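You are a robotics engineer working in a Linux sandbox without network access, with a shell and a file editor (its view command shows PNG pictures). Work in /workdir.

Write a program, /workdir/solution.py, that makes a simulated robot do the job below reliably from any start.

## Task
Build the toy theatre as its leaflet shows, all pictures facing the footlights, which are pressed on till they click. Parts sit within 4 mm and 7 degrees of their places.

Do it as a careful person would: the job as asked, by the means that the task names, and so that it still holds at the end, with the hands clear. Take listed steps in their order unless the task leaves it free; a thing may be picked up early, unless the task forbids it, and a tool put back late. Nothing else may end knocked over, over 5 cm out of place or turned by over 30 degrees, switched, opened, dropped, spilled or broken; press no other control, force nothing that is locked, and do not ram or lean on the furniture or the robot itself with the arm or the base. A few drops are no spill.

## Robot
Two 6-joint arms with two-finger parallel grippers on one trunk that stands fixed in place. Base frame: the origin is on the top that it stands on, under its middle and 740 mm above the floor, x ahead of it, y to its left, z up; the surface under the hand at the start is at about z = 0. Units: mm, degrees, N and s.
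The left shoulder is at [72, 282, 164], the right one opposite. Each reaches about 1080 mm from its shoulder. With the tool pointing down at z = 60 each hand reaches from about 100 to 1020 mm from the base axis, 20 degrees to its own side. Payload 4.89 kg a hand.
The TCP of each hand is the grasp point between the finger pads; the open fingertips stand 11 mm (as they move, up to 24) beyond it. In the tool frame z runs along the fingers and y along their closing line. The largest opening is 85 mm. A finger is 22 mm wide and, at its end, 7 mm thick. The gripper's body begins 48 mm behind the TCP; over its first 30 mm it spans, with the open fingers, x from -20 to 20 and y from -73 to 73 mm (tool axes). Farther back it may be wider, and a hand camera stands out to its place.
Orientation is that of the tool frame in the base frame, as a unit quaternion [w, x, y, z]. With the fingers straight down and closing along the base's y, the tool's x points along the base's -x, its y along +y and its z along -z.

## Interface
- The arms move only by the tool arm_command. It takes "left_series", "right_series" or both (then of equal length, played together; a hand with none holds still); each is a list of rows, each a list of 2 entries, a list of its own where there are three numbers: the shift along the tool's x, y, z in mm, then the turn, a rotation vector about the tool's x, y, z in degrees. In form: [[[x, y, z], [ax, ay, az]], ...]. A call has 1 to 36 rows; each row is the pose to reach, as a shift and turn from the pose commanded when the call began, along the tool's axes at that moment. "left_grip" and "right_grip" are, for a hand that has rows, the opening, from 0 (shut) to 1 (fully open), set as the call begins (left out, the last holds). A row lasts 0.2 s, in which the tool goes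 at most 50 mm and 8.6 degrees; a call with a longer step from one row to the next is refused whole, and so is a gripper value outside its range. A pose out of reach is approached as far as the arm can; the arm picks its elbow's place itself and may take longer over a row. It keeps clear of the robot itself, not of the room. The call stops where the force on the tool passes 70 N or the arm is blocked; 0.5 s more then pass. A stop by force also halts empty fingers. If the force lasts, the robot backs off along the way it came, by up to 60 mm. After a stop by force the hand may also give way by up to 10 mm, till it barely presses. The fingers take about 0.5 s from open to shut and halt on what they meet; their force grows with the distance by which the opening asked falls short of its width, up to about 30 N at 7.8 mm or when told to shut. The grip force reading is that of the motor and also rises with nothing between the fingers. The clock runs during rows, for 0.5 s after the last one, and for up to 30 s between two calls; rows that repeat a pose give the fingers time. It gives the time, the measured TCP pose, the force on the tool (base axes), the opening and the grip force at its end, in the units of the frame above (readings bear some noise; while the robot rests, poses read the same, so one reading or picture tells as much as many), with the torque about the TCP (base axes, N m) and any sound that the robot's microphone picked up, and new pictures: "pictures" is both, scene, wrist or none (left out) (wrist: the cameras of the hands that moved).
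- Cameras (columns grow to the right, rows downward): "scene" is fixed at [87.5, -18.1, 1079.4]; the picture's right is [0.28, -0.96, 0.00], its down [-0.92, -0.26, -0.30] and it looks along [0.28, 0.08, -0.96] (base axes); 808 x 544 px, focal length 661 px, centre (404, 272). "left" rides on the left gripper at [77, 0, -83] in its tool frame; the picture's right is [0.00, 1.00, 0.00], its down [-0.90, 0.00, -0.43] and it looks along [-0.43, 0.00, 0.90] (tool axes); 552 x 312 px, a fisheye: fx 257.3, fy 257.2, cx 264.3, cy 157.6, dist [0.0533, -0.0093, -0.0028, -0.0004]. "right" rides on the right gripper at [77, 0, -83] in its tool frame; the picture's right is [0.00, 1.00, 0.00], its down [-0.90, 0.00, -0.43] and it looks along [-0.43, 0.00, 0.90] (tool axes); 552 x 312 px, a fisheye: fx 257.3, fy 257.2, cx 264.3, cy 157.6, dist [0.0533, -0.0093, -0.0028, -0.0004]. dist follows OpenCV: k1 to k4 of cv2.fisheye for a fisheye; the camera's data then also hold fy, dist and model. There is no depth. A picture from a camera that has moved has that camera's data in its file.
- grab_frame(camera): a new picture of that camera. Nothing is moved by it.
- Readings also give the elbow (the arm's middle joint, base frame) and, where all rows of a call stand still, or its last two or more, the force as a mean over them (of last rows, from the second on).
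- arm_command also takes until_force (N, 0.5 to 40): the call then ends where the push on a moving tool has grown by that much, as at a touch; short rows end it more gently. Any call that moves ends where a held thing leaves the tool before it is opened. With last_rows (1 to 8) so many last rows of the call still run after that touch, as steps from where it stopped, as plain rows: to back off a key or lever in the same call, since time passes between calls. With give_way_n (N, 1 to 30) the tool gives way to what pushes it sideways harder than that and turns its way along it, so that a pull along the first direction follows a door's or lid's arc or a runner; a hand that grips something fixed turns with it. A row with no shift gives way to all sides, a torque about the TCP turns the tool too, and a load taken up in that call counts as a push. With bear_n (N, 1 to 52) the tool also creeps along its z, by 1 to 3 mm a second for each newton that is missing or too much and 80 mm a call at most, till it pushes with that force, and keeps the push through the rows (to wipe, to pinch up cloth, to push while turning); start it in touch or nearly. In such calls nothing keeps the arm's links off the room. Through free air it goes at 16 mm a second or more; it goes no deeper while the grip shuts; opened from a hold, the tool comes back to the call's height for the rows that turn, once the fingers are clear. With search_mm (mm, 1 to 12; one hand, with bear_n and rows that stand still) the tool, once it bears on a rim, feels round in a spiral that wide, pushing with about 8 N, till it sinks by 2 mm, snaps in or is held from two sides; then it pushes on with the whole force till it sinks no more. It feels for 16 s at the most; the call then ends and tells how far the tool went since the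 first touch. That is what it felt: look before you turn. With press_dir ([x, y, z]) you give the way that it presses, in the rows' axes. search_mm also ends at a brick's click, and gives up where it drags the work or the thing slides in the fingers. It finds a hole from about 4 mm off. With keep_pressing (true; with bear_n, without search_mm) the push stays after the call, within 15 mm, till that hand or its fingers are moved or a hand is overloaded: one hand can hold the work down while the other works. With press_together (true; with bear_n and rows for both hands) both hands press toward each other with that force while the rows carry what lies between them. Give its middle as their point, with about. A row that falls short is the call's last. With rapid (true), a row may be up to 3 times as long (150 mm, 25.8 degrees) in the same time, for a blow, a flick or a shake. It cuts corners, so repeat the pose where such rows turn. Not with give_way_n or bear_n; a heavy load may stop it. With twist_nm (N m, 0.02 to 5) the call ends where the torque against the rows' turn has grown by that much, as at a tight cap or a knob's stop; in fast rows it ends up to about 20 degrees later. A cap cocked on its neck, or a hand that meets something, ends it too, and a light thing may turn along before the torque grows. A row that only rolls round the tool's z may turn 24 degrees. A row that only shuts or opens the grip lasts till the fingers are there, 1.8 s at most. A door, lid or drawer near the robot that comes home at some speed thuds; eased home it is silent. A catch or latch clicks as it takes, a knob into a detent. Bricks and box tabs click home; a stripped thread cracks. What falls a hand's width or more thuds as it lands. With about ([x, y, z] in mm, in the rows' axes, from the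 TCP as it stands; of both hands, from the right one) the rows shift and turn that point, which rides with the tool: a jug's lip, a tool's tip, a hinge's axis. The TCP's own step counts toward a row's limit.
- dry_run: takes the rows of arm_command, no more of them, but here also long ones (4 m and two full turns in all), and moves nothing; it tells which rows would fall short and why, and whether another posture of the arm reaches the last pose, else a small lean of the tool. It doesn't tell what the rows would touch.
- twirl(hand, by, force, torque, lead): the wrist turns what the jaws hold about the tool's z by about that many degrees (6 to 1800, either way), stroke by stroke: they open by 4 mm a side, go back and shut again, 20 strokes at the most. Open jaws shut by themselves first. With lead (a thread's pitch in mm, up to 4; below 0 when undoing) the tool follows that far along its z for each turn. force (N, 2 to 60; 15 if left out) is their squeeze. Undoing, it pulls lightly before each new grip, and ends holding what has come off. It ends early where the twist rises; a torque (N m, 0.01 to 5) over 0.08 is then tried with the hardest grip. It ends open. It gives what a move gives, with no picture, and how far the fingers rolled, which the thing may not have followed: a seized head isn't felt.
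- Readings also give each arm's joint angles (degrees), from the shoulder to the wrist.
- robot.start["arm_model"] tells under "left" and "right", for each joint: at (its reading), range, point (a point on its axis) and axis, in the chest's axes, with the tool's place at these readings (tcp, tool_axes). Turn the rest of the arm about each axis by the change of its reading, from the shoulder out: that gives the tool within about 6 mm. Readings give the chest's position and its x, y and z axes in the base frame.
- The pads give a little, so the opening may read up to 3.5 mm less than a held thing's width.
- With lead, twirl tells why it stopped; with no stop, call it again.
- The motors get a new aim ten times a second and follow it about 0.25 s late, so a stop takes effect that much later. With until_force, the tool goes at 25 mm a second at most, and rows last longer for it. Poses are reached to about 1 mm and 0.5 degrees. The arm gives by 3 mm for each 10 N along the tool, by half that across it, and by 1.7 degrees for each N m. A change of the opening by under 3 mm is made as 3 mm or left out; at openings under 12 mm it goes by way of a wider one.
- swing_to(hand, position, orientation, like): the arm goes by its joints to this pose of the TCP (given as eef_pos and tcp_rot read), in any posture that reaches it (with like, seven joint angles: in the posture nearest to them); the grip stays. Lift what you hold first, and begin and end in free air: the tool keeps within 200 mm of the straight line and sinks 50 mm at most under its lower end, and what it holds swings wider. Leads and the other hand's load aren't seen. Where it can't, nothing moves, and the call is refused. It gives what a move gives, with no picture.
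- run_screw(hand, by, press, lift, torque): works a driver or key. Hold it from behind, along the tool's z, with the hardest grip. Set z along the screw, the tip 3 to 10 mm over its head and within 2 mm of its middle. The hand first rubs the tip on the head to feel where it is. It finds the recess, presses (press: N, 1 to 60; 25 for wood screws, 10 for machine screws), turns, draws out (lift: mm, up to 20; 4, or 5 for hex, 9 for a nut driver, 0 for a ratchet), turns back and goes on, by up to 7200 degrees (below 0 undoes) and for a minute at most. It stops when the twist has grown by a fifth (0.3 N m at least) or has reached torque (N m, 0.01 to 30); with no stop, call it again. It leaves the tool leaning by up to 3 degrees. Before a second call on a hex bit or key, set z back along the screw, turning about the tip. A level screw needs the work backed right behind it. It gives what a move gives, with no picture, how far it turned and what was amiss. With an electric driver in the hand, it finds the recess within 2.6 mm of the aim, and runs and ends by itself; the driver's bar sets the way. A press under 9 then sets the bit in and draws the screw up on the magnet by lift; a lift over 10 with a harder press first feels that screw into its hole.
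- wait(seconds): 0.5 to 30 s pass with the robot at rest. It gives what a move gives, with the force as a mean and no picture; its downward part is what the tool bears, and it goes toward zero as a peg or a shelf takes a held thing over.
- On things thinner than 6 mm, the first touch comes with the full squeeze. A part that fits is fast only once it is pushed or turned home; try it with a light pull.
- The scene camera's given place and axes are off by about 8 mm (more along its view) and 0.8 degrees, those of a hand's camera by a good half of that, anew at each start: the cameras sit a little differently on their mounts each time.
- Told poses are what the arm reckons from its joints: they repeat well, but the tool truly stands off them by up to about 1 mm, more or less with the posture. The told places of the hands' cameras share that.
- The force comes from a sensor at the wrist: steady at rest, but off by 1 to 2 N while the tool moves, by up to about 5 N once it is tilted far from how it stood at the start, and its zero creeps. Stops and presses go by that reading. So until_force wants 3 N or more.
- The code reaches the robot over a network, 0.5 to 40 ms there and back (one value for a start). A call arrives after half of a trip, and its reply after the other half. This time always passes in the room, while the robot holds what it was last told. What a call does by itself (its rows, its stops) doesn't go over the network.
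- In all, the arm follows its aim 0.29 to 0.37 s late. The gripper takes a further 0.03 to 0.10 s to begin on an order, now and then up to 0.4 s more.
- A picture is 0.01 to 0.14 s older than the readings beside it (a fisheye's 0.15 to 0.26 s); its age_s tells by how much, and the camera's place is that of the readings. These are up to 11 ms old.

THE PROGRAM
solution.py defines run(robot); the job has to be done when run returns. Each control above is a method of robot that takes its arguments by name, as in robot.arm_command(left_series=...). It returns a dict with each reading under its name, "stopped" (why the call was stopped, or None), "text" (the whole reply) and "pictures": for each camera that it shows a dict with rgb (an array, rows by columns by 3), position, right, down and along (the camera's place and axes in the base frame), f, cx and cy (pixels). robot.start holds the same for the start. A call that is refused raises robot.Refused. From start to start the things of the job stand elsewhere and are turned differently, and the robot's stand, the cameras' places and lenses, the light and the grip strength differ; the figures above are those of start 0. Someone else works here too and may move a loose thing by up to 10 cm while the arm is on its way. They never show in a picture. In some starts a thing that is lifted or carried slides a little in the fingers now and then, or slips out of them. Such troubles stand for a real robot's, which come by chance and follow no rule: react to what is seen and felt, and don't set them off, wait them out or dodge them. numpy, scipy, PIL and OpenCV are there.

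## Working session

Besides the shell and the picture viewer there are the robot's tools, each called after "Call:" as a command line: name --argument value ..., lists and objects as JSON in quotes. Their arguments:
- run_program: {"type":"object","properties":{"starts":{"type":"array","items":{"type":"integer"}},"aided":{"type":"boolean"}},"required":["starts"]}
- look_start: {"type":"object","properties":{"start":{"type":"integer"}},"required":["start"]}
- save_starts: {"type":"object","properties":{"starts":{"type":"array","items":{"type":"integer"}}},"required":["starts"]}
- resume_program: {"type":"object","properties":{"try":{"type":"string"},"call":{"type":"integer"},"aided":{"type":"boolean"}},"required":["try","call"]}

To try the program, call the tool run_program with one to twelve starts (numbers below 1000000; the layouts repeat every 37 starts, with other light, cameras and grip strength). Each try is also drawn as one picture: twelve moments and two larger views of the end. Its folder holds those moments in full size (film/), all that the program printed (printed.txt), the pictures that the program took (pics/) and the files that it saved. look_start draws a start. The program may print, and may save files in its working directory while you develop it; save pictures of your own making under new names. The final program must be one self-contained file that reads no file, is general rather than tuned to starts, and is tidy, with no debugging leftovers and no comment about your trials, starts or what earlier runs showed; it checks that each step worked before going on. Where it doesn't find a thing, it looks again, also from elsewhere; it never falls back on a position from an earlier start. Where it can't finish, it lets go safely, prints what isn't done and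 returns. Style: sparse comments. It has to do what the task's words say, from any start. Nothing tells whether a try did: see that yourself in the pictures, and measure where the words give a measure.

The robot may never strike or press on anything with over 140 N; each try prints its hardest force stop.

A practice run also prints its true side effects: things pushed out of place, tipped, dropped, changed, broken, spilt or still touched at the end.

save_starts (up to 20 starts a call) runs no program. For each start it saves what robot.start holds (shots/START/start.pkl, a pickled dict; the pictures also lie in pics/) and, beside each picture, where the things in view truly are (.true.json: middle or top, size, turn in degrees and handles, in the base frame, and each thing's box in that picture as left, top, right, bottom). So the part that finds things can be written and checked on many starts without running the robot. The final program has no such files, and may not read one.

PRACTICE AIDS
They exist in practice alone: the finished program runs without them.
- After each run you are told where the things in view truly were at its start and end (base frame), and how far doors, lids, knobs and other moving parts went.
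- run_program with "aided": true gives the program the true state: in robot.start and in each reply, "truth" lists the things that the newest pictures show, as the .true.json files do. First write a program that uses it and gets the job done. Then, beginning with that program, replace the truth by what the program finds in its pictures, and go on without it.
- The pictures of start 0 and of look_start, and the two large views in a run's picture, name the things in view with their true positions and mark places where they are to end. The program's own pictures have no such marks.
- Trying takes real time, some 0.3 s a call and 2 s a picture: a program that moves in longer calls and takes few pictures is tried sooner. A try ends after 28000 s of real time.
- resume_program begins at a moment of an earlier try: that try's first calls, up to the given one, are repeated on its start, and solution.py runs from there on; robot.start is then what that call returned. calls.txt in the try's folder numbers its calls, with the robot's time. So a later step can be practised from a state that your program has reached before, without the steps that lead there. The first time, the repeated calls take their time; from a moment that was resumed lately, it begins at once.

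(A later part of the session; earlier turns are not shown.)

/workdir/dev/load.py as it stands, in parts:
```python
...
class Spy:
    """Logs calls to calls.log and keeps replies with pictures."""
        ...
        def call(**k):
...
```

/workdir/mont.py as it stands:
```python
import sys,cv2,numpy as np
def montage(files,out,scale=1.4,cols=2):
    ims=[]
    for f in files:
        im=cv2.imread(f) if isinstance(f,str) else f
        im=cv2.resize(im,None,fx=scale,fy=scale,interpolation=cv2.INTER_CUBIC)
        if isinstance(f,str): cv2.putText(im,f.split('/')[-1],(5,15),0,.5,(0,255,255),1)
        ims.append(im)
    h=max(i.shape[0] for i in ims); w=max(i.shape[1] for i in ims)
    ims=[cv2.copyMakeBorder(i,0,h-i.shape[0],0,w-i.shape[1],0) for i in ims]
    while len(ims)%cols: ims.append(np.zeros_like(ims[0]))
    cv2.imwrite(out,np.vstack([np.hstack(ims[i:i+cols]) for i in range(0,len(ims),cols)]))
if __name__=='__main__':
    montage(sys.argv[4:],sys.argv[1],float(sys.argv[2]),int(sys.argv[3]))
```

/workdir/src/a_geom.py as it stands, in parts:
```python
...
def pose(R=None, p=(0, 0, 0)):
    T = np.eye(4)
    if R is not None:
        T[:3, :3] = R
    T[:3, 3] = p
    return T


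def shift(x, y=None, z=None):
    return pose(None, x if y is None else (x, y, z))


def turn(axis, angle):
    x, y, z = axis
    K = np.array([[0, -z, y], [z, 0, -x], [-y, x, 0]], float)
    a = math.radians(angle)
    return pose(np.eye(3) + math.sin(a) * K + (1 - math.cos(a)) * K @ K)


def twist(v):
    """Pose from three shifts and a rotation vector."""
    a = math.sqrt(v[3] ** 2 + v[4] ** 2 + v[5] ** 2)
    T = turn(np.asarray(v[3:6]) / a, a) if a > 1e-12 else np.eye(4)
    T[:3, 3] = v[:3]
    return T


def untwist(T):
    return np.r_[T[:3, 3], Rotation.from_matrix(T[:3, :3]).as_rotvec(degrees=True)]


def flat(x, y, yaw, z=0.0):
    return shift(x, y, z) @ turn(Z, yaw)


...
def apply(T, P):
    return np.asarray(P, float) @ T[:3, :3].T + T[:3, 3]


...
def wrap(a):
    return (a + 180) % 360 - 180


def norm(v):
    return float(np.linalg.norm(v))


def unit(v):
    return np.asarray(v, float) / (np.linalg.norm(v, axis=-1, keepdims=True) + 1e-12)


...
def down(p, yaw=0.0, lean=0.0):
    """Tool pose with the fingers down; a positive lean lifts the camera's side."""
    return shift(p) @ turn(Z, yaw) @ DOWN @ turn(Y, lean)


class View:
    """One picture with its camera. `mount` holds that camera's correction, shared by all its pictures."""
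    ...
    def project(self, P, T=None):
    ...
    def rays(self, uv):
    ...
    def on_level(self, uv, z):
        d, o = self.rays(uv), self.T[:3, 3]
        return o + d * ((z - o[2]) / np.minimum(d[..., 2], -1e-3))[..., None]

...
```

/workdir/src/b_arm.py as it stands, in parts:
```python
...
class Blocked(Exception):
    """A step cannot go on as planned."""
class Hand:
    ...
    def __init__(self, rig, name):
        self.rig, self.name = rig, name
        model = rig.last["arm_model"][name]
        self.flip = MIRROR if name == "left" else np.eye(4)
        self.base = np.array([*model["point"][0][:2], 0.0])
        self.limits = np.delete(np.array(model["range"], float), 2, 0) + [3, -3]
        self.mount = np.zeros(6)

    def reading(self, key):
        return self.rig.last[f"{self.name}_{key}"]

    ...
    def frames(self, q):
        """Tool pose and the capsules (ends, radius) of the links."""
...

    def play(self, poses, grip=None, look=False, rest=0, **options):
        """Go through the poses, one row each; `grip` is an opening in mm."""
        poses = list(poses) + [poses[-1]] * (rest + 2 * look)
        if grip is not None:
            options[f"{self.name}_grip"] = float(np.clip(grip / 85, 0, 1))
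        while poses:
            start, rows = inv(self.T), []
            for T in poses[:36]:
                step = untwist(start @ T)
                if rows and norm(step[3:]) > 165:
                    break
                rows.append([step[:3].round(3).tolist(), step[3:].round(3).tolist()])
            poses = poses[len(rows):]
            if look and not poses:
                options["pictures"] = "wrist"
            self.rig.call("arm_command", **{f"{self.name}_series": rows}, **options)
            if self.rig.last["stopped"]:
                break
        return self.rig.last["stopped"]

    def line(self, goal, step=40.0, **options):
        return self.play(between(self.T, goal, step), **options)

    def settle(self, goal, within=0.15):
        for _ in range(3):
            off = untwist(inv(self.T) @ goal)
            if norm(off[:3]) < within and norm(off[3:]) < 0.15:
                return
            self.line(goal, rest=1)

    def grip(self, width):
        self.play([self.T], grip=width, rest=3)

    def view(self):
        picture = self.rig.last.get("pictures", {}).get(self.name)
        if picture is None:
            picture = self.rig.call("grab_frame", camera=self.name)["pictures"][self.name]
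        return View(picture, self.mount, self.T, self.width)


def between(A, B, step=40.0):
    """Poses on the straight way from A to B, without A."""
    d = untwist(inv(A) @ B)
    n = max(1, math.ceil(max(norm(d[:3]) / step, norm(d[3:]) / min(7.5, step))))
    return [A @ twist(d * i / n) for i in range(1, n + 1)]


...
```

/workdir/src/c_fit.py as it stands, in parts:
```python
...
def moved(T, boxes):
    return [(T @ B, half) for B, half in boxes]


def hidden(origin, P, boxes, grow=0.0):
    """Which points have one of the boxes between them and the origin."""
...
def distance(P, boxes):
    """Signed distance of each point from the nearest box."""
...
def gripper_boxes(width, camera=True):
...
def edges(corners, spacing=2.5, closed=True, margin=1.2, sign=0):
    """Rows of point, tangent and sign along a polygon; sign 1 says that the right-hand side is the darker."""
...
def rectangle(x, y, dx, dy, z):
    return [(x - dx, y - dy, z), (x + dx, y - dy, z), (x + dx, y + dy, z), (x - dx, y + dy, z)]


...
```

View /workdir/tmp/a.png

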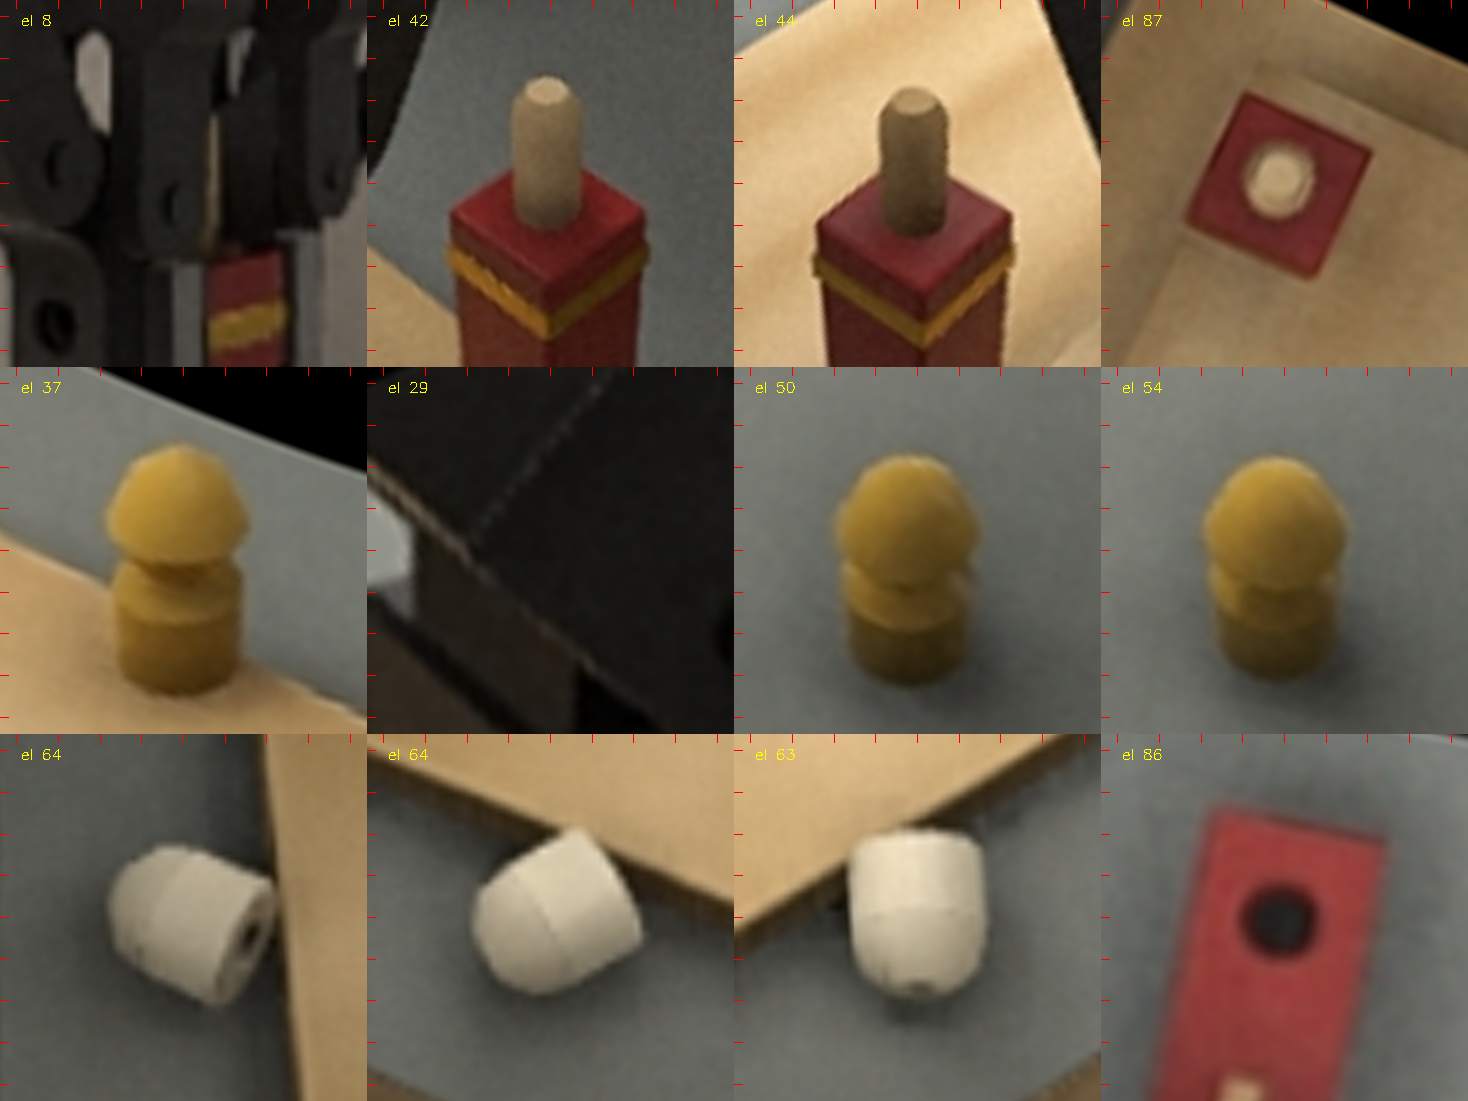

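```bash
cd /workdir
python3 - <<'E'
import re
p='/workdir/src/b_arm.py'; s=open(p).read()
s=s.replace('''        self.mount = np.zeros(6)

''','''        self.mount = np.zeros(6)
        self.aim = self.T

''')
a=s.index("    def play("); b=s.index("    def grip(")
s=s[:a]+'''    def play(self, poses, grip=None, look=False, rest=0, **options):
        """Go through the poses, one row each; `grip` is an opening in mm. Returns why it stopped, if it did."""
        poses = list(poses) + [poses[-1]] * (rest + 2 * look)
        if grip is not None:
            options[f"{self.name}_grip"] = float(np.clip(grip / 85, 0, 1))
        stopped = None
        while poses and not stopped:
            start, rows = self.aim, []
            for T in poses[:36]:
                step = untwist(inv(start) @ T)
                if rows and norm(step[3:]) > 165:
                    break
                rows.append([step[:3].round(3).tolist(), step[3:].round(3).tolist()])
            way, poses = [start] + poses[:len(rows)], poses[len(rows):]
            if look and not poses:
                options["pictures"] = "wrist"
            stopped = self.rig.call("arm_command", **{f"{self.name}_series": rows}, **options)["stopped"]
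            self.track(way, stopped, "bear_n" in options)
        return stopped

    def track(self, way, stopped, crept):
        """Keep count of the commanded pose, from which the next rows are reckoned."""
        T = self.T
        self.aim = way[-1]
        if stopped and "row's line" in stopped:
            self.aim = min((B for A, C in zip(way, way[1:]) for B in between(A, C, 0.2)),
                           key=lambda B: norm(B[:3, 3] - T[:3, 3]))
        off = untwist(inv(self.aim) @ T)
        if crept or (stopped and "row's line" not in stopped) or norm(off[:3]) > 6:
            self.aim = T
        elif norm(self.force - self.unloaded) < 2.5:
            self.aim = self.aim @ twist(0.15 * off)

    def line(self, goal, step=40.0, **options):
        return self.play(between(self.aim, goal, step), **options)

'''+s[b:]
s=s.replace("self.play([self.T], grip=width, rest=3)","self.play([self.aim], grip=width, rest=3)")
s=s.replace("        self.aim = self.T\n\n    def reading","        self.aim = self.T\n        self.unloaded = np.zeros(3)\n        self.load = []\n\n    def reading")
open(p,'w').write(s)
E
cat > src/d_kit.py <<'E'


# ---------------------------------------------------------------- the kit
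# Each thing's own axes: x to the back, y to the left, z up; pictures face -x. A part's origin is under its foot.

DECK, BOARD, BLOCK, TAB = 20.0, 9.0, 23.0, 14.0
STUDS = [(-78, 40), (-78, -40)]
SOCKETS = [(-78, 98), (-78, -98)]
PILLAR_TOP, PEG_TOP, BEAM = 114.0, 136.0, 10.0


class Flat:
    """A panel or figure: its outline (y, z) above the tab, its slots, and where the fingertips take it."""

    def __init__(self, name, rack, stored, slot, tab, grasp, outline):
        self.name, self.rack, self.stored, self.slot, self.tab, self.grasp = name, rack, stored, slot, tab, grasp
        self.outline = np.array(outline, float)
        lo, hi = self.outline.min(0), self.outline.max(0)
        self.height = hi[1]
        self.boxes = [box((-1.5, lo[0], TAB), (1.5, hi[0], hi[1])), box((-1.5, -tab, 0), (1.5, tab, TAB))]

    def rows(self, view, T):
        """Edges of the face that is turned to the camera."""
        x = math.copysign(1.5, apply(inv(T), view.T[:3, 3])[0])
        tab = [(self.tab, TAB), (self.tab, 0), (-self.tab, 0), (-self.tab, TAB)]
        return np.vstack([edges([(x, y, z) for y, z in self.outline], 2.0),
                          edges([(x, y, z) for y, z in tab], 2.0, closed=False)])


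def skyline(heights):
    return [(-84, TAB), (84, TAB)] + list(zip(np.linspace(84, -84, len(heights)), heights))


FLATS = {part.name: part for part in [
    Flat("waves", "panels", (-105, -60), (-52, 0), 50, (0, 16.5), skyline([30, 36] * 5 + [30])),
    Flat("houses", "panels", (-35, -60), (14, 0), 50, (0, 22), skyline([50, 62, 50, 64, 50, 62, 50, 64, 50, 62, 50])),
    Flat("hills", "panels", (35, -60), (58, 0), 50, (0, 42), skyline([78, 86, 88, 80, 74, 76, 86, 90, 84])),
    Flat("sky", "panels", (105, -60), (80, 0), 50, (0, 78), skyline([106, 111.3, 115, 117.3, 118, 117.3, 115, 111.3, 106])),
    Flat("whale", "figures", (25, 80), (-30, -26), 11, (0, 18),
         [(-16, 14), (22, 14), (27, 30), (24, 44), (14, 50), (0, 48), (-12, 42), (-13, 54), (-26, 56)]),
    Flat("boat", "figures", (25, -20), (-30, 40), 11, (0, 25), [(-14, 14), (14, 14), (25, 38), (0, 70), (-25, 38)]),
    Flat("lighthouse", "figures", (95, 40), (-8, -64), 11, (0, 54), [(-15, 14), (15, 14), (8, 88), (0, 98), (-8, 88)]),
    Flat("clock tower", "figures", (95, 110), (36, 5), 11, (0, 62), [(-12, 14), (12, 14), (12, 84), (0, 102), (-12, 84)]),
    Flat("fir tree", "figures", (95, -30), (36, 60), 11, (0, 58),
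         [(-12, 14), (12, 14), (4, 26), (4, 49), (18, 49), (0, 100), (-18, 49), (-4, 49), (-4, 26)])]}


def rings(profile, count=28):
    a = np.linspace(0, 2 * np.pi, count, endpoint=False)
    return np.array([(r * c, r * s, z) for r, z in profile for c, s in zip(np.cos(a), np.sin(a))])


def corners(lo, hi):
    return np.array(list(itertools.product(*zip(lo, hi))), float)


class Solid:
    """A part made of convex pieces, known by its outline."""

    def __init__(self, name, pieces):
        self.name, self.pieces = name, pieces
        self.boxes = [box(piece.min(0), piece.max(0)) for piece in pieces]
        self.height = max(piece[:, 2].max() for piece in pieces)

    def hulls(self, view, T):
        shown = [view.project(apply(T, piece)).astype(np.float32) for piece in self.pieces]
        order = [cv2.convexHull(uv, returnPoints=False).ravel() for uv in shown]
        return [(piece[k], uv[k]) for piece, uv, k in zip(self.pieces, shown, order)]

    def rows(self, view, T):
        hulls, out = self.hulls(view, T), []
        for i, (P, _) in enumerate(hulls):
            rows = edges(P, 1.5, margin=0.1)
            for j, (_, other) in enumerate(hulls):
                if j != i and len(rows):
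                    rows = rows[[cv2.pointPolygonTest(other, (float(u), float(v)), True) < -0.7
                                 for u, v in view.project(apply(T, rows[:, :3]))]]
            out.append(rows)
        return np.vstack(out)


FOOTLIGHT = Solid("footlight", [rings([(8, 0), (8, 10), (7.4, 12.7), (5.6, 15.2), (2.2, 17)])])
FINIAL = Solid("finial", [rings([(7.7, 0), (7.7, 13.5), (4.5, 17)]), rings([(4.5, 17), (8.5, 21), (6, 27), (1, 31)])])
PILLAR = Solid("pillar", [corners((-6, -6, 0), (6, 6, TAB)), corners((-8.7, -8.7, TAB), (8.7, 8.7, PILLAR_TOP)),
                          rings([(4, PILLAR_TOP), (4, PEG_TOP - 3), (2.5, PEG_TOP)], 16)])
PILLARS_STORED = [(25, -115), (95, -115)]
CREST = [(80, BEAM), (80, 24), (42, 37), (0, 42), (-42, 37), (-80, 24), (-80, BEAM)]
HEADER = Solid("header", [corners((-11, -110, 0), (11, 110, BEAM)),
                          np.array([(x, y, z) for x in (-2, 2) for y, z in CREST], float)])

HOLES = ([(*part.slot, 1.8, part.tab + 0.5) for part in FLATS.values()] + [(*p, 6.3, 6.3) for p in SOCKETS])
STAGE_ROWS = np.vstack([edges(rectangle(*hole, DECK), 3.0, sign=-1) for hole in HOLES]
                       + [edges(rectangle(0, 0, 98, 112, DECK), 4.0)])
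STAGE_BOXES = [box((-98, -112, 0), (98, 112, DECK))] + [box((x - 3, y - 3, DECK), (x + 3, y + 3, DECK + 8)) for x, y in STUDS]
BLOCKS = {"panels": (0, -60, 119, 64), "figures": (60, 0, 49, 137)}
RACK_BOXES = {name: [box((-140, -160, 0), (140, 160, BOARD)), box((x - dx, y - dy, BOARD), (x + dx, y + dy, BLOCK))]
              for name, (x, y, dx, dy) in BLOCKS.items()}
E
python3 - <<'E'
exec(open('/workdir/dev/load.py').read())
# leaflet corners and walls, by triangulation in start 1
M=np.array([5.35,-0.9,-3.5,-0.1,-0.41,0.49])
d=pickle.load(open('/workdir/runs/005_start1/data.pkl','rb')); st=pickle.load(open('/workdir/shots/1/start.pkl','rb'))
sc=View(st['pictures']['scene'],np.zeros(6)); s2=View(pickle.load(open('/workdir/shots/30/start.pkl','rb'))['pictures']['scene'],np.zeros(6)); s3=View(pickle.load(open('/workdir/shots/24/start.pkl','rb'))['pictures']['scene'],np.zeros(6))
def tri(L):
    A=np.zeros((3,3)); b=np.zeros(3)
    for v,uv in L:
        r=v.rays(np.array(uv,float)); Q=np.eye(3)-np.outer(r,r); A+=Q; b+=Q@v.T[:3,3]
    return np.linalg.solve(A,b).round(0)
print('TL',tri([(sc,(296,58)),(s3,(149,165))]),'TR',tri([(sc,(544,99)),(s3,(300,122))]),'BR',tri([(sc,(507,251)),(s3,(374,247))]))
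print('BL',sc.on_level(np.array([292,214.]),0),sc.on_level(np.array([507,251.]),0))
print('wall back',sc.on_level(np.array([[600,180.],[250,123]]),0).round(),s3.on_level(np.array([[382,181.],[0,440],[590,205]]),0).round())
s0=View(pickle.load(open('/workdir/shots/7/start.pkl','rb'))['pictures']['scene'],np.zeros(6))
print('7',s0.on_level(np.array([[728,88.],[790,380],[62,112],[40,450]]),0).round())
E
```

```text
TL [727. 217. 238.] TR [ 727. -201.  228.] BR [ 566. -201.  -25.]
BL [554.54508284 217.61222545   0.        ] [ 558.99914131 -198.02935937    0.        ]
wall back [[ 747. -357.    0.]
 [ 740.  358.    0.]] [[ 709. -579.    0.]
 [ 693.  551.    0.]
 [ 161. -580.    0.]]
7 [[ 734. -661.    0.]
 [ 198. -667.    0.]
 [ 722.  555.    0.]
 [ 126.  518.    0.]]
```

```bash
cd /workdir
cat > src/e_room.py <<'E'


# ---------------------------------------------------------------- keeping clear

RADII = np.array([66.0, 62, 52, 58, 42, 44, 44, 42])
POST = [box((-70, -52, 0), (52, 52, 130)), box((-90, -35, 0), (25, 35, 1100))]
CAMERA = pose(np.column_stack([[0, 1, 0], [-0.9026, 0, -0.4305], [-0.4305, 0, 0.9026]]), (77, 0, -83))


def skin(boxes, spacing):
    """Points spread over the faces of the boxes."""
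    out = [np.zeros((0, 3))]
    for B, half in boxes:
        P = np.stack(np.meshgrid(*[np.linspace(-h, h, math.ceil(2 * h / spacing) + 1) for h in half]), -1).reshape(-1, 3)
        out.append(apply(B, P[(np.abs(P) > half - 1e-6).any(1)]))
    return np.vstack(out)


def gripper_skin(width, known={}):
    """Points on the fingers and on the rest of the gripper."""
    width = round(width)
    if width not in known:
        boxes = gripper_boxes(width)
        tips = [boxes[i] for i in (2, 3, 7, 8)]
        rest = [b for i, b in enumerate(boxes) if i not in (2, 3, 7, 8)]
        P = skin(rest, 12.0)
        known[width] = skin(tips, 4.0), P[distance(P, rest) > -1]
    return known[width]


def beads(ends):
    """Spheres along the links: middles, radii and link numbers."""
    counts = (4, 4, 12, 4, 12, 5, 4, 4)
    link = np.repeat(np.arange(8), counts)
    s = np.concatenate([np.linspace(0, 1, n) for n in counts])[:, None]
    return ends[link, 0] * (1 - s) + ends[link, 1] * s, RADII[link], link


def apart(P, r, Q, s):
    return float((np.sqrt(np.maximum((P * P).sum(1)[:, None] + (Q * Q).sum(1) - 2 * P @ Q.T, 0)) - s - np.reshape(r, (-1, 1))).min())


def arm_boxes(hand):
    """The arm as something that blocks a view."""
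    T, ends = hand.frames(hand.q)
    out = moved(hand.T, gripper_boxes(hand.width))
    for (a, b), r in zip(ends, RADII):
        z = unit(b - a)
        x = unit(np.cross(z, (0.3, 0.9, 0.1)))
        out.append((pose(np.column_stack([x, np.cross(z, x), z]), (a + b) / 2), np.array([r, r, norm(b - a) / 2 + r / 2])))
    return out


def looking_at(target, azimuth, elevation, reach):
    """Tool pose whose camera has the target in its middle."""
    R = down((0, 0, 0), azimuth, elevation - 64.5)
    C = R @ CAMERA
    return shift(np.asarray(target, float) - C[:3, 2] * reach - C[:3, 3]) @ R


class Room:
    """What stands where, and ways between it."""

    def __init__(self, rig):
        self.rig = rig
        self.things = {"post": POST}

    def boxes(self, without=()):
        return [b for name, boxes in self.things.items() if name not in without for b in boxes]

    def gauge(self, hand, width=None, without=(), load=None, other=None):
        """A function of the joint angles: the gaps left by the fingers with their load, and by all else."""
        boxes = self.boxes(without)
        tips, body = gripper_skin(hand.width if width is None else width)
        tips = np.vstack([tips, skin(hand.load if load is None else load, 4.0)])
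        span = np.linalg.norm(np.vstack([tips, body]), axis=1).max() + 40
        middles, sizes = np.array([B[:3, 3] for B, _ in boxes]), np.array([norm(half) for _, half in boxes])
        mate = self.rig.other(hand)
        if other is not False:
            T, ends = mate.frames(mate.q if other is None else other)
            mate_middles, mate_radii, _ = beads(ends)
            mate_boxes = moved(T, gripper_boxes(mate.width) + mate.load)

        def gaps(q):
            T, ends = hand.frames(q)
            near = [b for b, k in zip(boxes, np.linalg.norm(middles - T[:3, 3], axis=1) - sizes < span) if k]
            P, Q = apply(T, tips), apply(T, body)
            C, r, link = beads(ends)
            far, own, Q3 = link >= 3, link <= 2, np.vstack([Q[::3], P[::12]])
            fine = min(distance(P, near).min(), P[:, 2].min())
            coarse = min(distance(Q, near).min() + 6, Q[:, 2].min() + 6, (distance(C[link >= 2], boxes) - r[link >= 2]).min(),
                         (C[far, 2] - r[far]).min(), apart(Q3, 0, C[link <= 4], r[link <= 4]),
                         apart(C[link >= 5], r[link >= 5], C[own], r[own]))
            if other is not False:
                coarse = min(coarse, apart(C, r, mate_middles, mate_radii) - 10, apart(Q3, 0, mate_middles, mate_radii) - 10,
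                             (distance(C[far], mate_boxes) - r[far]).min() - 5, distance(Q3, mate_boxes).min() - 5)
            return fine, coarse

        return gaps

    def fits(self, hand, T, gaps, fine=15.0, coarse=15.0):
        q = hand.ik(T)
        return q is not None and all(np.greater_equal(gaps(q), (fine, coarse)))

    def ways(self, hand, goal, width=None):
        """Clear ways to the goal as lists of poses, the lowest first."""
        start = hand.aim
        gaps = self.gauge(hand, max(hand.width, width or 0))
        ends = [hand.ik(start), hand.ik(goal)]
        if ends[0] is None:
            ends[0] = hand.q
        if ends[1] is None:
            return
        least = [np.minimum(gaps(q), 14.0) - 1.5 for q in ends]

        def raised(T, z, inward):
            away = unit((T[:3, 3] - hand.base) * (1, 1, 0))
            return shift(max(0, z - T[2, 3]) * Z + inward * away) @ T

        def clear(way):
            for T in reversed(way):
                q = hand.ik(T)
                need = np.full(2, 12.5)
                for end, low in zip((start, goal), least):
                    if norm((T[:3, 3] - end[:3, 3])[:2]) < 12 or norm(T[:3, 3] - end[:3, 3]) < 50:
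                        need = np.minimum(need, low)
                if q is None or any(gaps(q) < need):
                    return False
            return True

        middle = [None, down((380, math.copysign(230, hand.base[1]), 300)), down((430, math.copysign(400, hand.base[1]), 300))]
        for via, out, z in itertools.product(middle, (0, 60), (0, 70, 100, 130, 160, 200, 240, 290, 340)):
            stops = [raised(start, z, out), *([] if via is None else [via]), raised(goal, z, out)]
            joints = [hand.ik(T) for T in stops]
            if any(q is None for q in joints) or (z and z < min(start[2, 3], goal[2, 3])):
                continue
            way = between(start, stops[0], 22) + [T for a, b in zip(joints, joints[1:]) for T in swing(hand, a, b)]
            way += between(stops[-1], goal, 22)
            if clear(way):
                yield thinned(start, way)

    def allowed(self, hand, way):
        """Whether the robot itself takes this way to its end."""
        picked = [way[i] for i in np.unique(np.linspace(0, len(way) - 1, min(len(way), 36)).round().astype(int))]
        rows = [untwist(inv(hand.aim) @ T).reshape(2, 3).round(2).tolist() for T in picked]
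        try:
            reply = self.rig.call("dry_run", **{f"{hand.name}_series": rows})
        except self.rig.robot.Refused:
            return True
        return "fall short" not in reply["text"]

    def go(self, hand, goal, then=(), **options):
        """Move to the goal by a clear way; `then` are poses that must be in reach from there."""
        for way in itertools.islice(self.ways(hand, goal, options.get("grip")), 3):
            if self.allowed(hand, way + list(then)):
                stopped = hand.play(way, **options)
                if stopped or norm(hand.T[:3, 3] - goal[:3, 3]) > 8:
                    raise Blocked(f"the {hand.name} hand was stopped on its way: {stopped}")
                return True
        return False


def swing(hand, a, b):
    """Poses along an even change of the joint angles, without the first."""
    n = 1
    while True:
        way = [hand.fk(a + (b - a) * i / n) for i in range(n + 1)]
        steps = np.array([untwist(inv(A) @ B) for A, B in zip(way, way[1:])])
        excess = max(np.linalg.norm(steps[:, :3], axis=1).max() / 22, np.linalg.norm(steps[:, 3:], axis=1).max() / 3.9)
        if excess <= 1:
            return way[1:]
        n = max(n + 1, math.ceil(n * excess))


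def thinned(start, way):
    """Drop the poses that lie in line with their neighbours, as far as a row's length allows."""
    out = [start]
    for T, after in zip(way, way[1:]):
        step, part = untwist(inv(out[-1]) @ after), untwist(inv(out[-1]) @ T)
        bend = norm(np.cross(part[:3], unit(step[:3])))
        if norm(step[:3]) > 45 or norm(step[3:]) > 7.9 or bend > 2:
            out.append(T)
    return out[1:] + [way[-1]]
E
cat >> dev/load.py <<'E'
def leaflet_boxes(T):
    return [box((0,-210,-3),(297,210,0),T@turn(Y,-55)), box((60,-210,0),(180,210,80),T), box((175,-900,0),(400,900,1200),T), box((-900,-900,0),(400,-620,1200),T)]
def truth_room(room,truth):
    t={x['name']:x for x in truth}
    P=lambda x: flat(*x['centre'][:2],x['yaw']+90)
    room.things['stage']=moved(P(t['theatre stage']),STAGE_BOXES)
    A=P(t['waves panel'])@shift(105,60,0); B=P(t['whale figure'])@shift(-25,-80,0)
    for n,T in (('panels',A),('figures',B)): room.things[n]=moved(T,RACK_BOXES[n])
    for p in FLATS.values(): room.things[p.name]=moved((A if p.rack=='panels' else B)@shift(*p.stored,9),p.boxes)
    for i,p in enumerate(PILLARS_STORED): room.things[f'pillar{i}']=moved(B@shift(*p,9),PILLAR.boxes)
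    room.things['leaflet']=leaflet_boxes(flat(A[0,3]+159,A[1,3]-330,0))
    h=t['theatre header']; room.things['header']=moved(P(h)@shift(0,0,h['centre'][2]-21),HEADER.boxes)
    return A,B
E
cat > solution.py <<'E'
exec(open('/workdir/dev/load.py').read())
import time
def run(robot):
    robot=Spy(robot)
    rig=Rig(robot); L,R=rig.left,rig.right; data=[]; out=open('out.txt','w'); room=Room(rig); small=[]
    def P(*a): print(*a,file=out,flush=True)
    def keep(h,tag):
        data.append(dict(tag=tag,hand=h.name,pic=rig.last['pictures'][h.name],T=h.T,w=h.width,To=rig.other(h).T,wo=rig.other(h).width,ql=L.q,qr=R.q,truth=rig.last.get('truth')))
        note(rig.last['truth'])
    def note(truth):
        for t in truth:
            if t['name'] in('finial','footlight') and all(norm(np.subtract(t['centre'],s['centre']))>14 for s in small): small.append(t)
    def go(h,G,tag=None):
        t=time.process_time()
        ok=room.go(h,G,look=tag is not None)
        if not ok: P('no way',tag,G[:3,3].round())
        elif tag: keep(h,tag)
        return ok
    try:
        note(robot.start['truth'])
        truth_room(room,robot.start['truth'])
        for h,sg in((L,1),(R,-1)):
            p=h.T[:3,3]; h.line(down((min(p[0],480),p[1],330)))
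        go(R,down((420,-330,310),0,20),'survey')
        for p,yaw,lean in (((400,300,320),0,0),((360,520,300),0,30),((470,430,330),0,20),((470,110,330),0,20),((330,110,300),0,30),((370,330,290),0,40)):
            go(L,down(p,yaw,lean),'survey')
        go(L,down((420,380,320)))
        for p,yaw,lean in (((470,-220,330),0,0),((320,-170,300),0,25)):
            go(R,down(p,yaw,lean),'survey')
        st=[t for t in robot.start['truth'] if t['name']=='theatre stage'][0]; c=(*st['centre'][:2],20)
        for h,sg in((R,-1),(L,1)):
            for az,el,d in ((0,70,220),(-90*sg,64,170),(-160*sg,70,190),(60*sg,60,180)):
                go(h,looking_at(c,az,el,d),'stage')
            go(h,down((420,380*sg,320)))
        for k,s in enumerate(small):
            P(s); got=[]
            for el,d in ((55,160),(65,190),(45,220),(70,250)):
                for az in (0,-90,90,180,-45,45,-135,135):
                    if len(got)>=3 or any(abs(wrap(az-a))<60 for a in got): continue
                    G=looking_at(s['centre'],az,el,d); g=room.gauge(L)
                    if not room.fits(L,G,g): continue
                    if hidden((G@CAMERA)[:3,3],np.array([s['centre']])+[0,0,3],room.boxes()+arm_boxes(L)[-8:-6])[0]: continue
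                    if go(L,G,f'small{k}'): got.append(az); P('   ',az,el,d)
        h=[t for t in robot.start['truth'] if t['name']=='theatre header'][0]
        go(L,down((420,380,320))); n=0
        for az in (h['yaw']+90,h['yaw']-90,h['yaw'],h['yaw']+180):
            G=looking_at(h['centre'],az,60,200)
            if n<2 and room.fits(R,G,room.gauge(R)): n+=go(R,G,'header')
    finally:
        pickle.dump(dict(data=data,small=small,truth=robot.start['truth']),open('data.pkl','wb'))
E
```

```text
(no output)
```

Call:
run_program --starts '[0,18]' --aided true

```text
start 0: the program ran to its end; ended at 57 s after 61 calls; force stops 0; side effects: none; picture: runs/008_start0/film.png
truly, at the start (base frame, mm): theatre stage middle [336.0, 134.0, 14.0], turned -90.0 degrees; waves panel middle [291.0, 379.0, 27.0], turned -90.0 degrees; sailing boat figure middle [417.0, -189.0, 44.0], turned -89.0 degrees; whale figure middle [415.0, -90.0, 37.0], turned -89.0 degrees; lighthouse figure middle [486.0, -128.0, 58.0], turned -89.0 degrees; houses panel middle [361.0, 379.0, 41.0], turned -90.0 degrees; fir tree figure middle [487.0, -198.0, 59.0], turned -89.0 degrees; clock tower figure middle [484.0, -58.0, 60.0], turned -89.0 degrees; hills panel middle [431.0, 379.0, 54.0], turned -90.0 degrees; sky panel middle [503.0, 379.0, 68.0], turned -90.0 degrees; pillar middle [419.0, -284.0, 77.0], turned -89.0 degrees; finial middle [263.0, 430.0, 25.0], turned -16.0 degrees; pillar middle [489.0, -283.0, 77.0], turned -89.0 degrees; finial middle [159.0, 480.0, 16.0], turned -86.0 degrees; theatre header middle [224.0, -16.0, 28.0], turned -3.0 degrees; footlight middle [314.0, 254.0, 9.0], turned 158.0 degrees
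truly, at the end (base frame, mm): theatre stage middle [336.0, 134.0, 14.0], turned -90.0 degrees; waves panel middle [291.0, 379.0, 27.0], turned -90.0 degrees; sailing boat figure middle [417.0, -189.0, 44.0], turned -89.0 degrees; whale figure middle [415.0, -90.0, 37.0], turned -89.0 degrees; lighthouse figure middle [486.0, -128.0, 58.0], turned -89.0 degrees; houses panel middle [361.0, 379.0, 41.0], turned -90.0 degrees; fir tree figure middle [487.0, -198.0, 59.0], turned -89.0 degrees; clock tower figure middle [484.0, -58.0, 60.0], turned -89.0 degrees; hills panel middle [431.0, 379.0, 54.0], turned -90.0 degrees; sky panel middle [503.0, 379.0, 68.0], turned -90.0 degrees; pillar middle [419.0, -284.0, 77.0], turned -89.0 degrees; finial middle [263.0, 430.0, 25.0], turned -16.0 degrees; pillar middle [489.0, -283.0, 77.0], turned -89.0 degrees; finial middle [159.0, 480.0, 16.0], turned -86.0 degrees; theatre header middle [224.0, -16.0, 28.0], turned -3.0 degrees; footlight middle [314.0, 254.0, 9.0], turned 158.0 degrees

start 18: the program ran to its end; ended at 94 s after 112 calls; force stops 0; side effects: none; picture: runs/008_start18/film.png
truly, at the start (base frame, mm): theatre stage middle [216.0, 88.0, 14.0], turned -94.0 degrees; waves panel middle [191.0, 329.0, 27.0], turned -90.0 degrees; sailing boat figure middle [302.0, -232.0, 44.0], turned -89.0 degrees; whale figure middle [301.0, -133.0, 37.0], turned -89.0 degrees; lighthouse figure middle [371.0, -172.0, 58.0], turned -89.0 degrees; houses panel middle [261.0, 329.0, 41.0], turned -90.0 degrees; fir tree figure middle [372.0, -242.0, 59.0], turned -89.0 degrees; clock tower figure middle [371.0, -102.0, 60.0], turned -89.0 degrees; hills panel middle [331.0, 329.0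, 54.0], turned -90.0 degrees; sky panel middle [403.0, 329.0, 68.0], turned -90.0 degrees; pillar middle [303.0, -327.0, 77.0], turned -89.0 degrees; finial middle [501.0, 512.0, 16.0], turned 113.0 degrees; pillar middle [373.0, -327.0, 77.0], turned -89.0 degrees; finial middle [159.0, 490.0, 25.0], turned -77.0 degrees; theatre header middle [228.0, -294.0, 30.0], turned 91.0 degrees; footlight middle [137.0, 306.0, 9.0], turned -131.0 degrees
truly, at the end (base frame, mm): theatre stage middle [216.0, 88.0, 14.0], turned -94.0 degrees; waves panel middle [191.0, 329.0, 27.0], turned -90.0 degrees; sailing boat figure middle [302.0, -232.0, 44.0], turned -89.0 degrees; whale figure middle [301.0, -133.0, 37.0], turned -89.0 degrees; lighthouse figure middle [371.0, -172.0, 58.0], turned -89.0 degrees; houses panel middle [261.0, 329.0, 41.0], turned -90.0 degrees; fir tree figure middle [372.0, -242.0, 59.0], turned -89.0 degrees; clock tower figure middle [371.0, -102.0, 60.0], turned -89.0 degrees; hills panel middle [331.0, 329.0, 54.0], turned -90.0 degrees; sky panel middle [403.0, 329.0, 68.0], turned -90.0 degrees; pillar middle [303.0, -327.0, 77.0], turned -89.0 degrees; finial middle [501.0, 512.0, 16.0], turned 113.0 degrees; pillar middle [373.0, -327.0, 77.0], turned -89.0 degrees; finial middle [159.0, 490.0, 25.0], turned -77.0 degrees; theatre header middle [228.0, -294.0, 30.0], turned 91.0 degrees; footlight middle [137.0, 306.0, 9.0], turned -131.0 degrees
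```

```bash
cd /workdir; for d in runs/008_*; do echo $d; cut -c1-130 $d/out.txt; done
```

```text
runs/008_start0
no way stage [333. 140.  99.]
no way None [ 420. -380.  320.]
no way stage [329. 134. 137.]
no way stage [336. 131.  90.]
no way stage [333. 133. 109.]
no way stage [333. 128.  99.]
{'name': 'finial', 'centre': [263.0, 430.0, 25.0], 'size': [17.0, 17.0, 31.0], 'yaw': -16.0, 'tilt': 0, 'foot_top_z': [9.0, 40.0]}
    90 55 160
    180 55 160
no way small0 [263. 485. 128.]
{'name': 'finial', 'centre': [159.0, 480.0, 16.0], 'size': [17.0, 17.0, 31.0], 'yaw': -86.0, 'tilt': 0, 'foot_top_z': [0.0, 31.0]}
    180 45 220
{'name': 'footlight', 'centre': [314.0, 254.0, 9.0], 'size': [16.0, 16.0, 17.0], 'yaw': 158.0, 'tilt': 180, 'foot_top_z': [0.0, 17
no way small2 [259. 254. 112.]
no way small2 [314. 309. 112.]
no way small2 [353. 293. 112.]
no way None [420. 380. 320.]
no way header [225.   1. 125.]
runs/008_start18
no way stage [213.  94.  99.]
no way stage [213.  82.  99.]
{'name': 'finial', 'centre': [501.0, 512.0, 16.0], 'size': [17.0, 17.0, 31.0], 'yaw': 113.0, 'tilt': 0, 'foot_top_z': [0.0, 31.0]}
    0 55 160
    -90 55 160
no way small0 [501. 510.  78.]
no way small0 [503. 510.  78.]
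no way small0 [501. 508. 105.]
no way small0 [505. 512. 105.]
no way small0 [504. 509. 105.]
no way small0 [501. 457. 119.]
no way small0 [501. 495. 161.]
no way small0 [518. 512. 161.]
no way small0 [513. 500. 161.]
{'name': 'finial', 'centre': [159.0, 490.0, 25.0], 'size': [17.0, 17.0, 31.0], 'yaw': -77.0, 'tilt': 0, 'foot_top_z': [9.0, 40.0]}
no way small1 [159. 545. 128.]
no way small1 [214. 490. 128.]
no way small1 [198. 529. 128.]
{'name': 'footlight', 'centre': [137.0, 306.0, 9.0], 'size': [16.0, 16.0, 17.0], 'yaw': -131.0, 'tilt': 139, 'foot_top_z': [-5.0, 
no way small2 [137. 251. 112.]
no way small2 [176. 267. 112.]
{'name': 'footlight', 'centre': [87.0, 251.0, 9.0], 'size': [16.0, 16.0, 17.0], 'yaw': 144.0, 'tilt': 0, 'foot_top_z': [0.0, 17.0]
no way small3 [ 87. 249.  71.]
no way small3 [ 85. 249.  71.]
no way small3 [ 89. 249.  71.]
    0 45 220
    90 45 220
no way small3 [142. 251. 112.]
no way small3 [104. 251. 154.]
```

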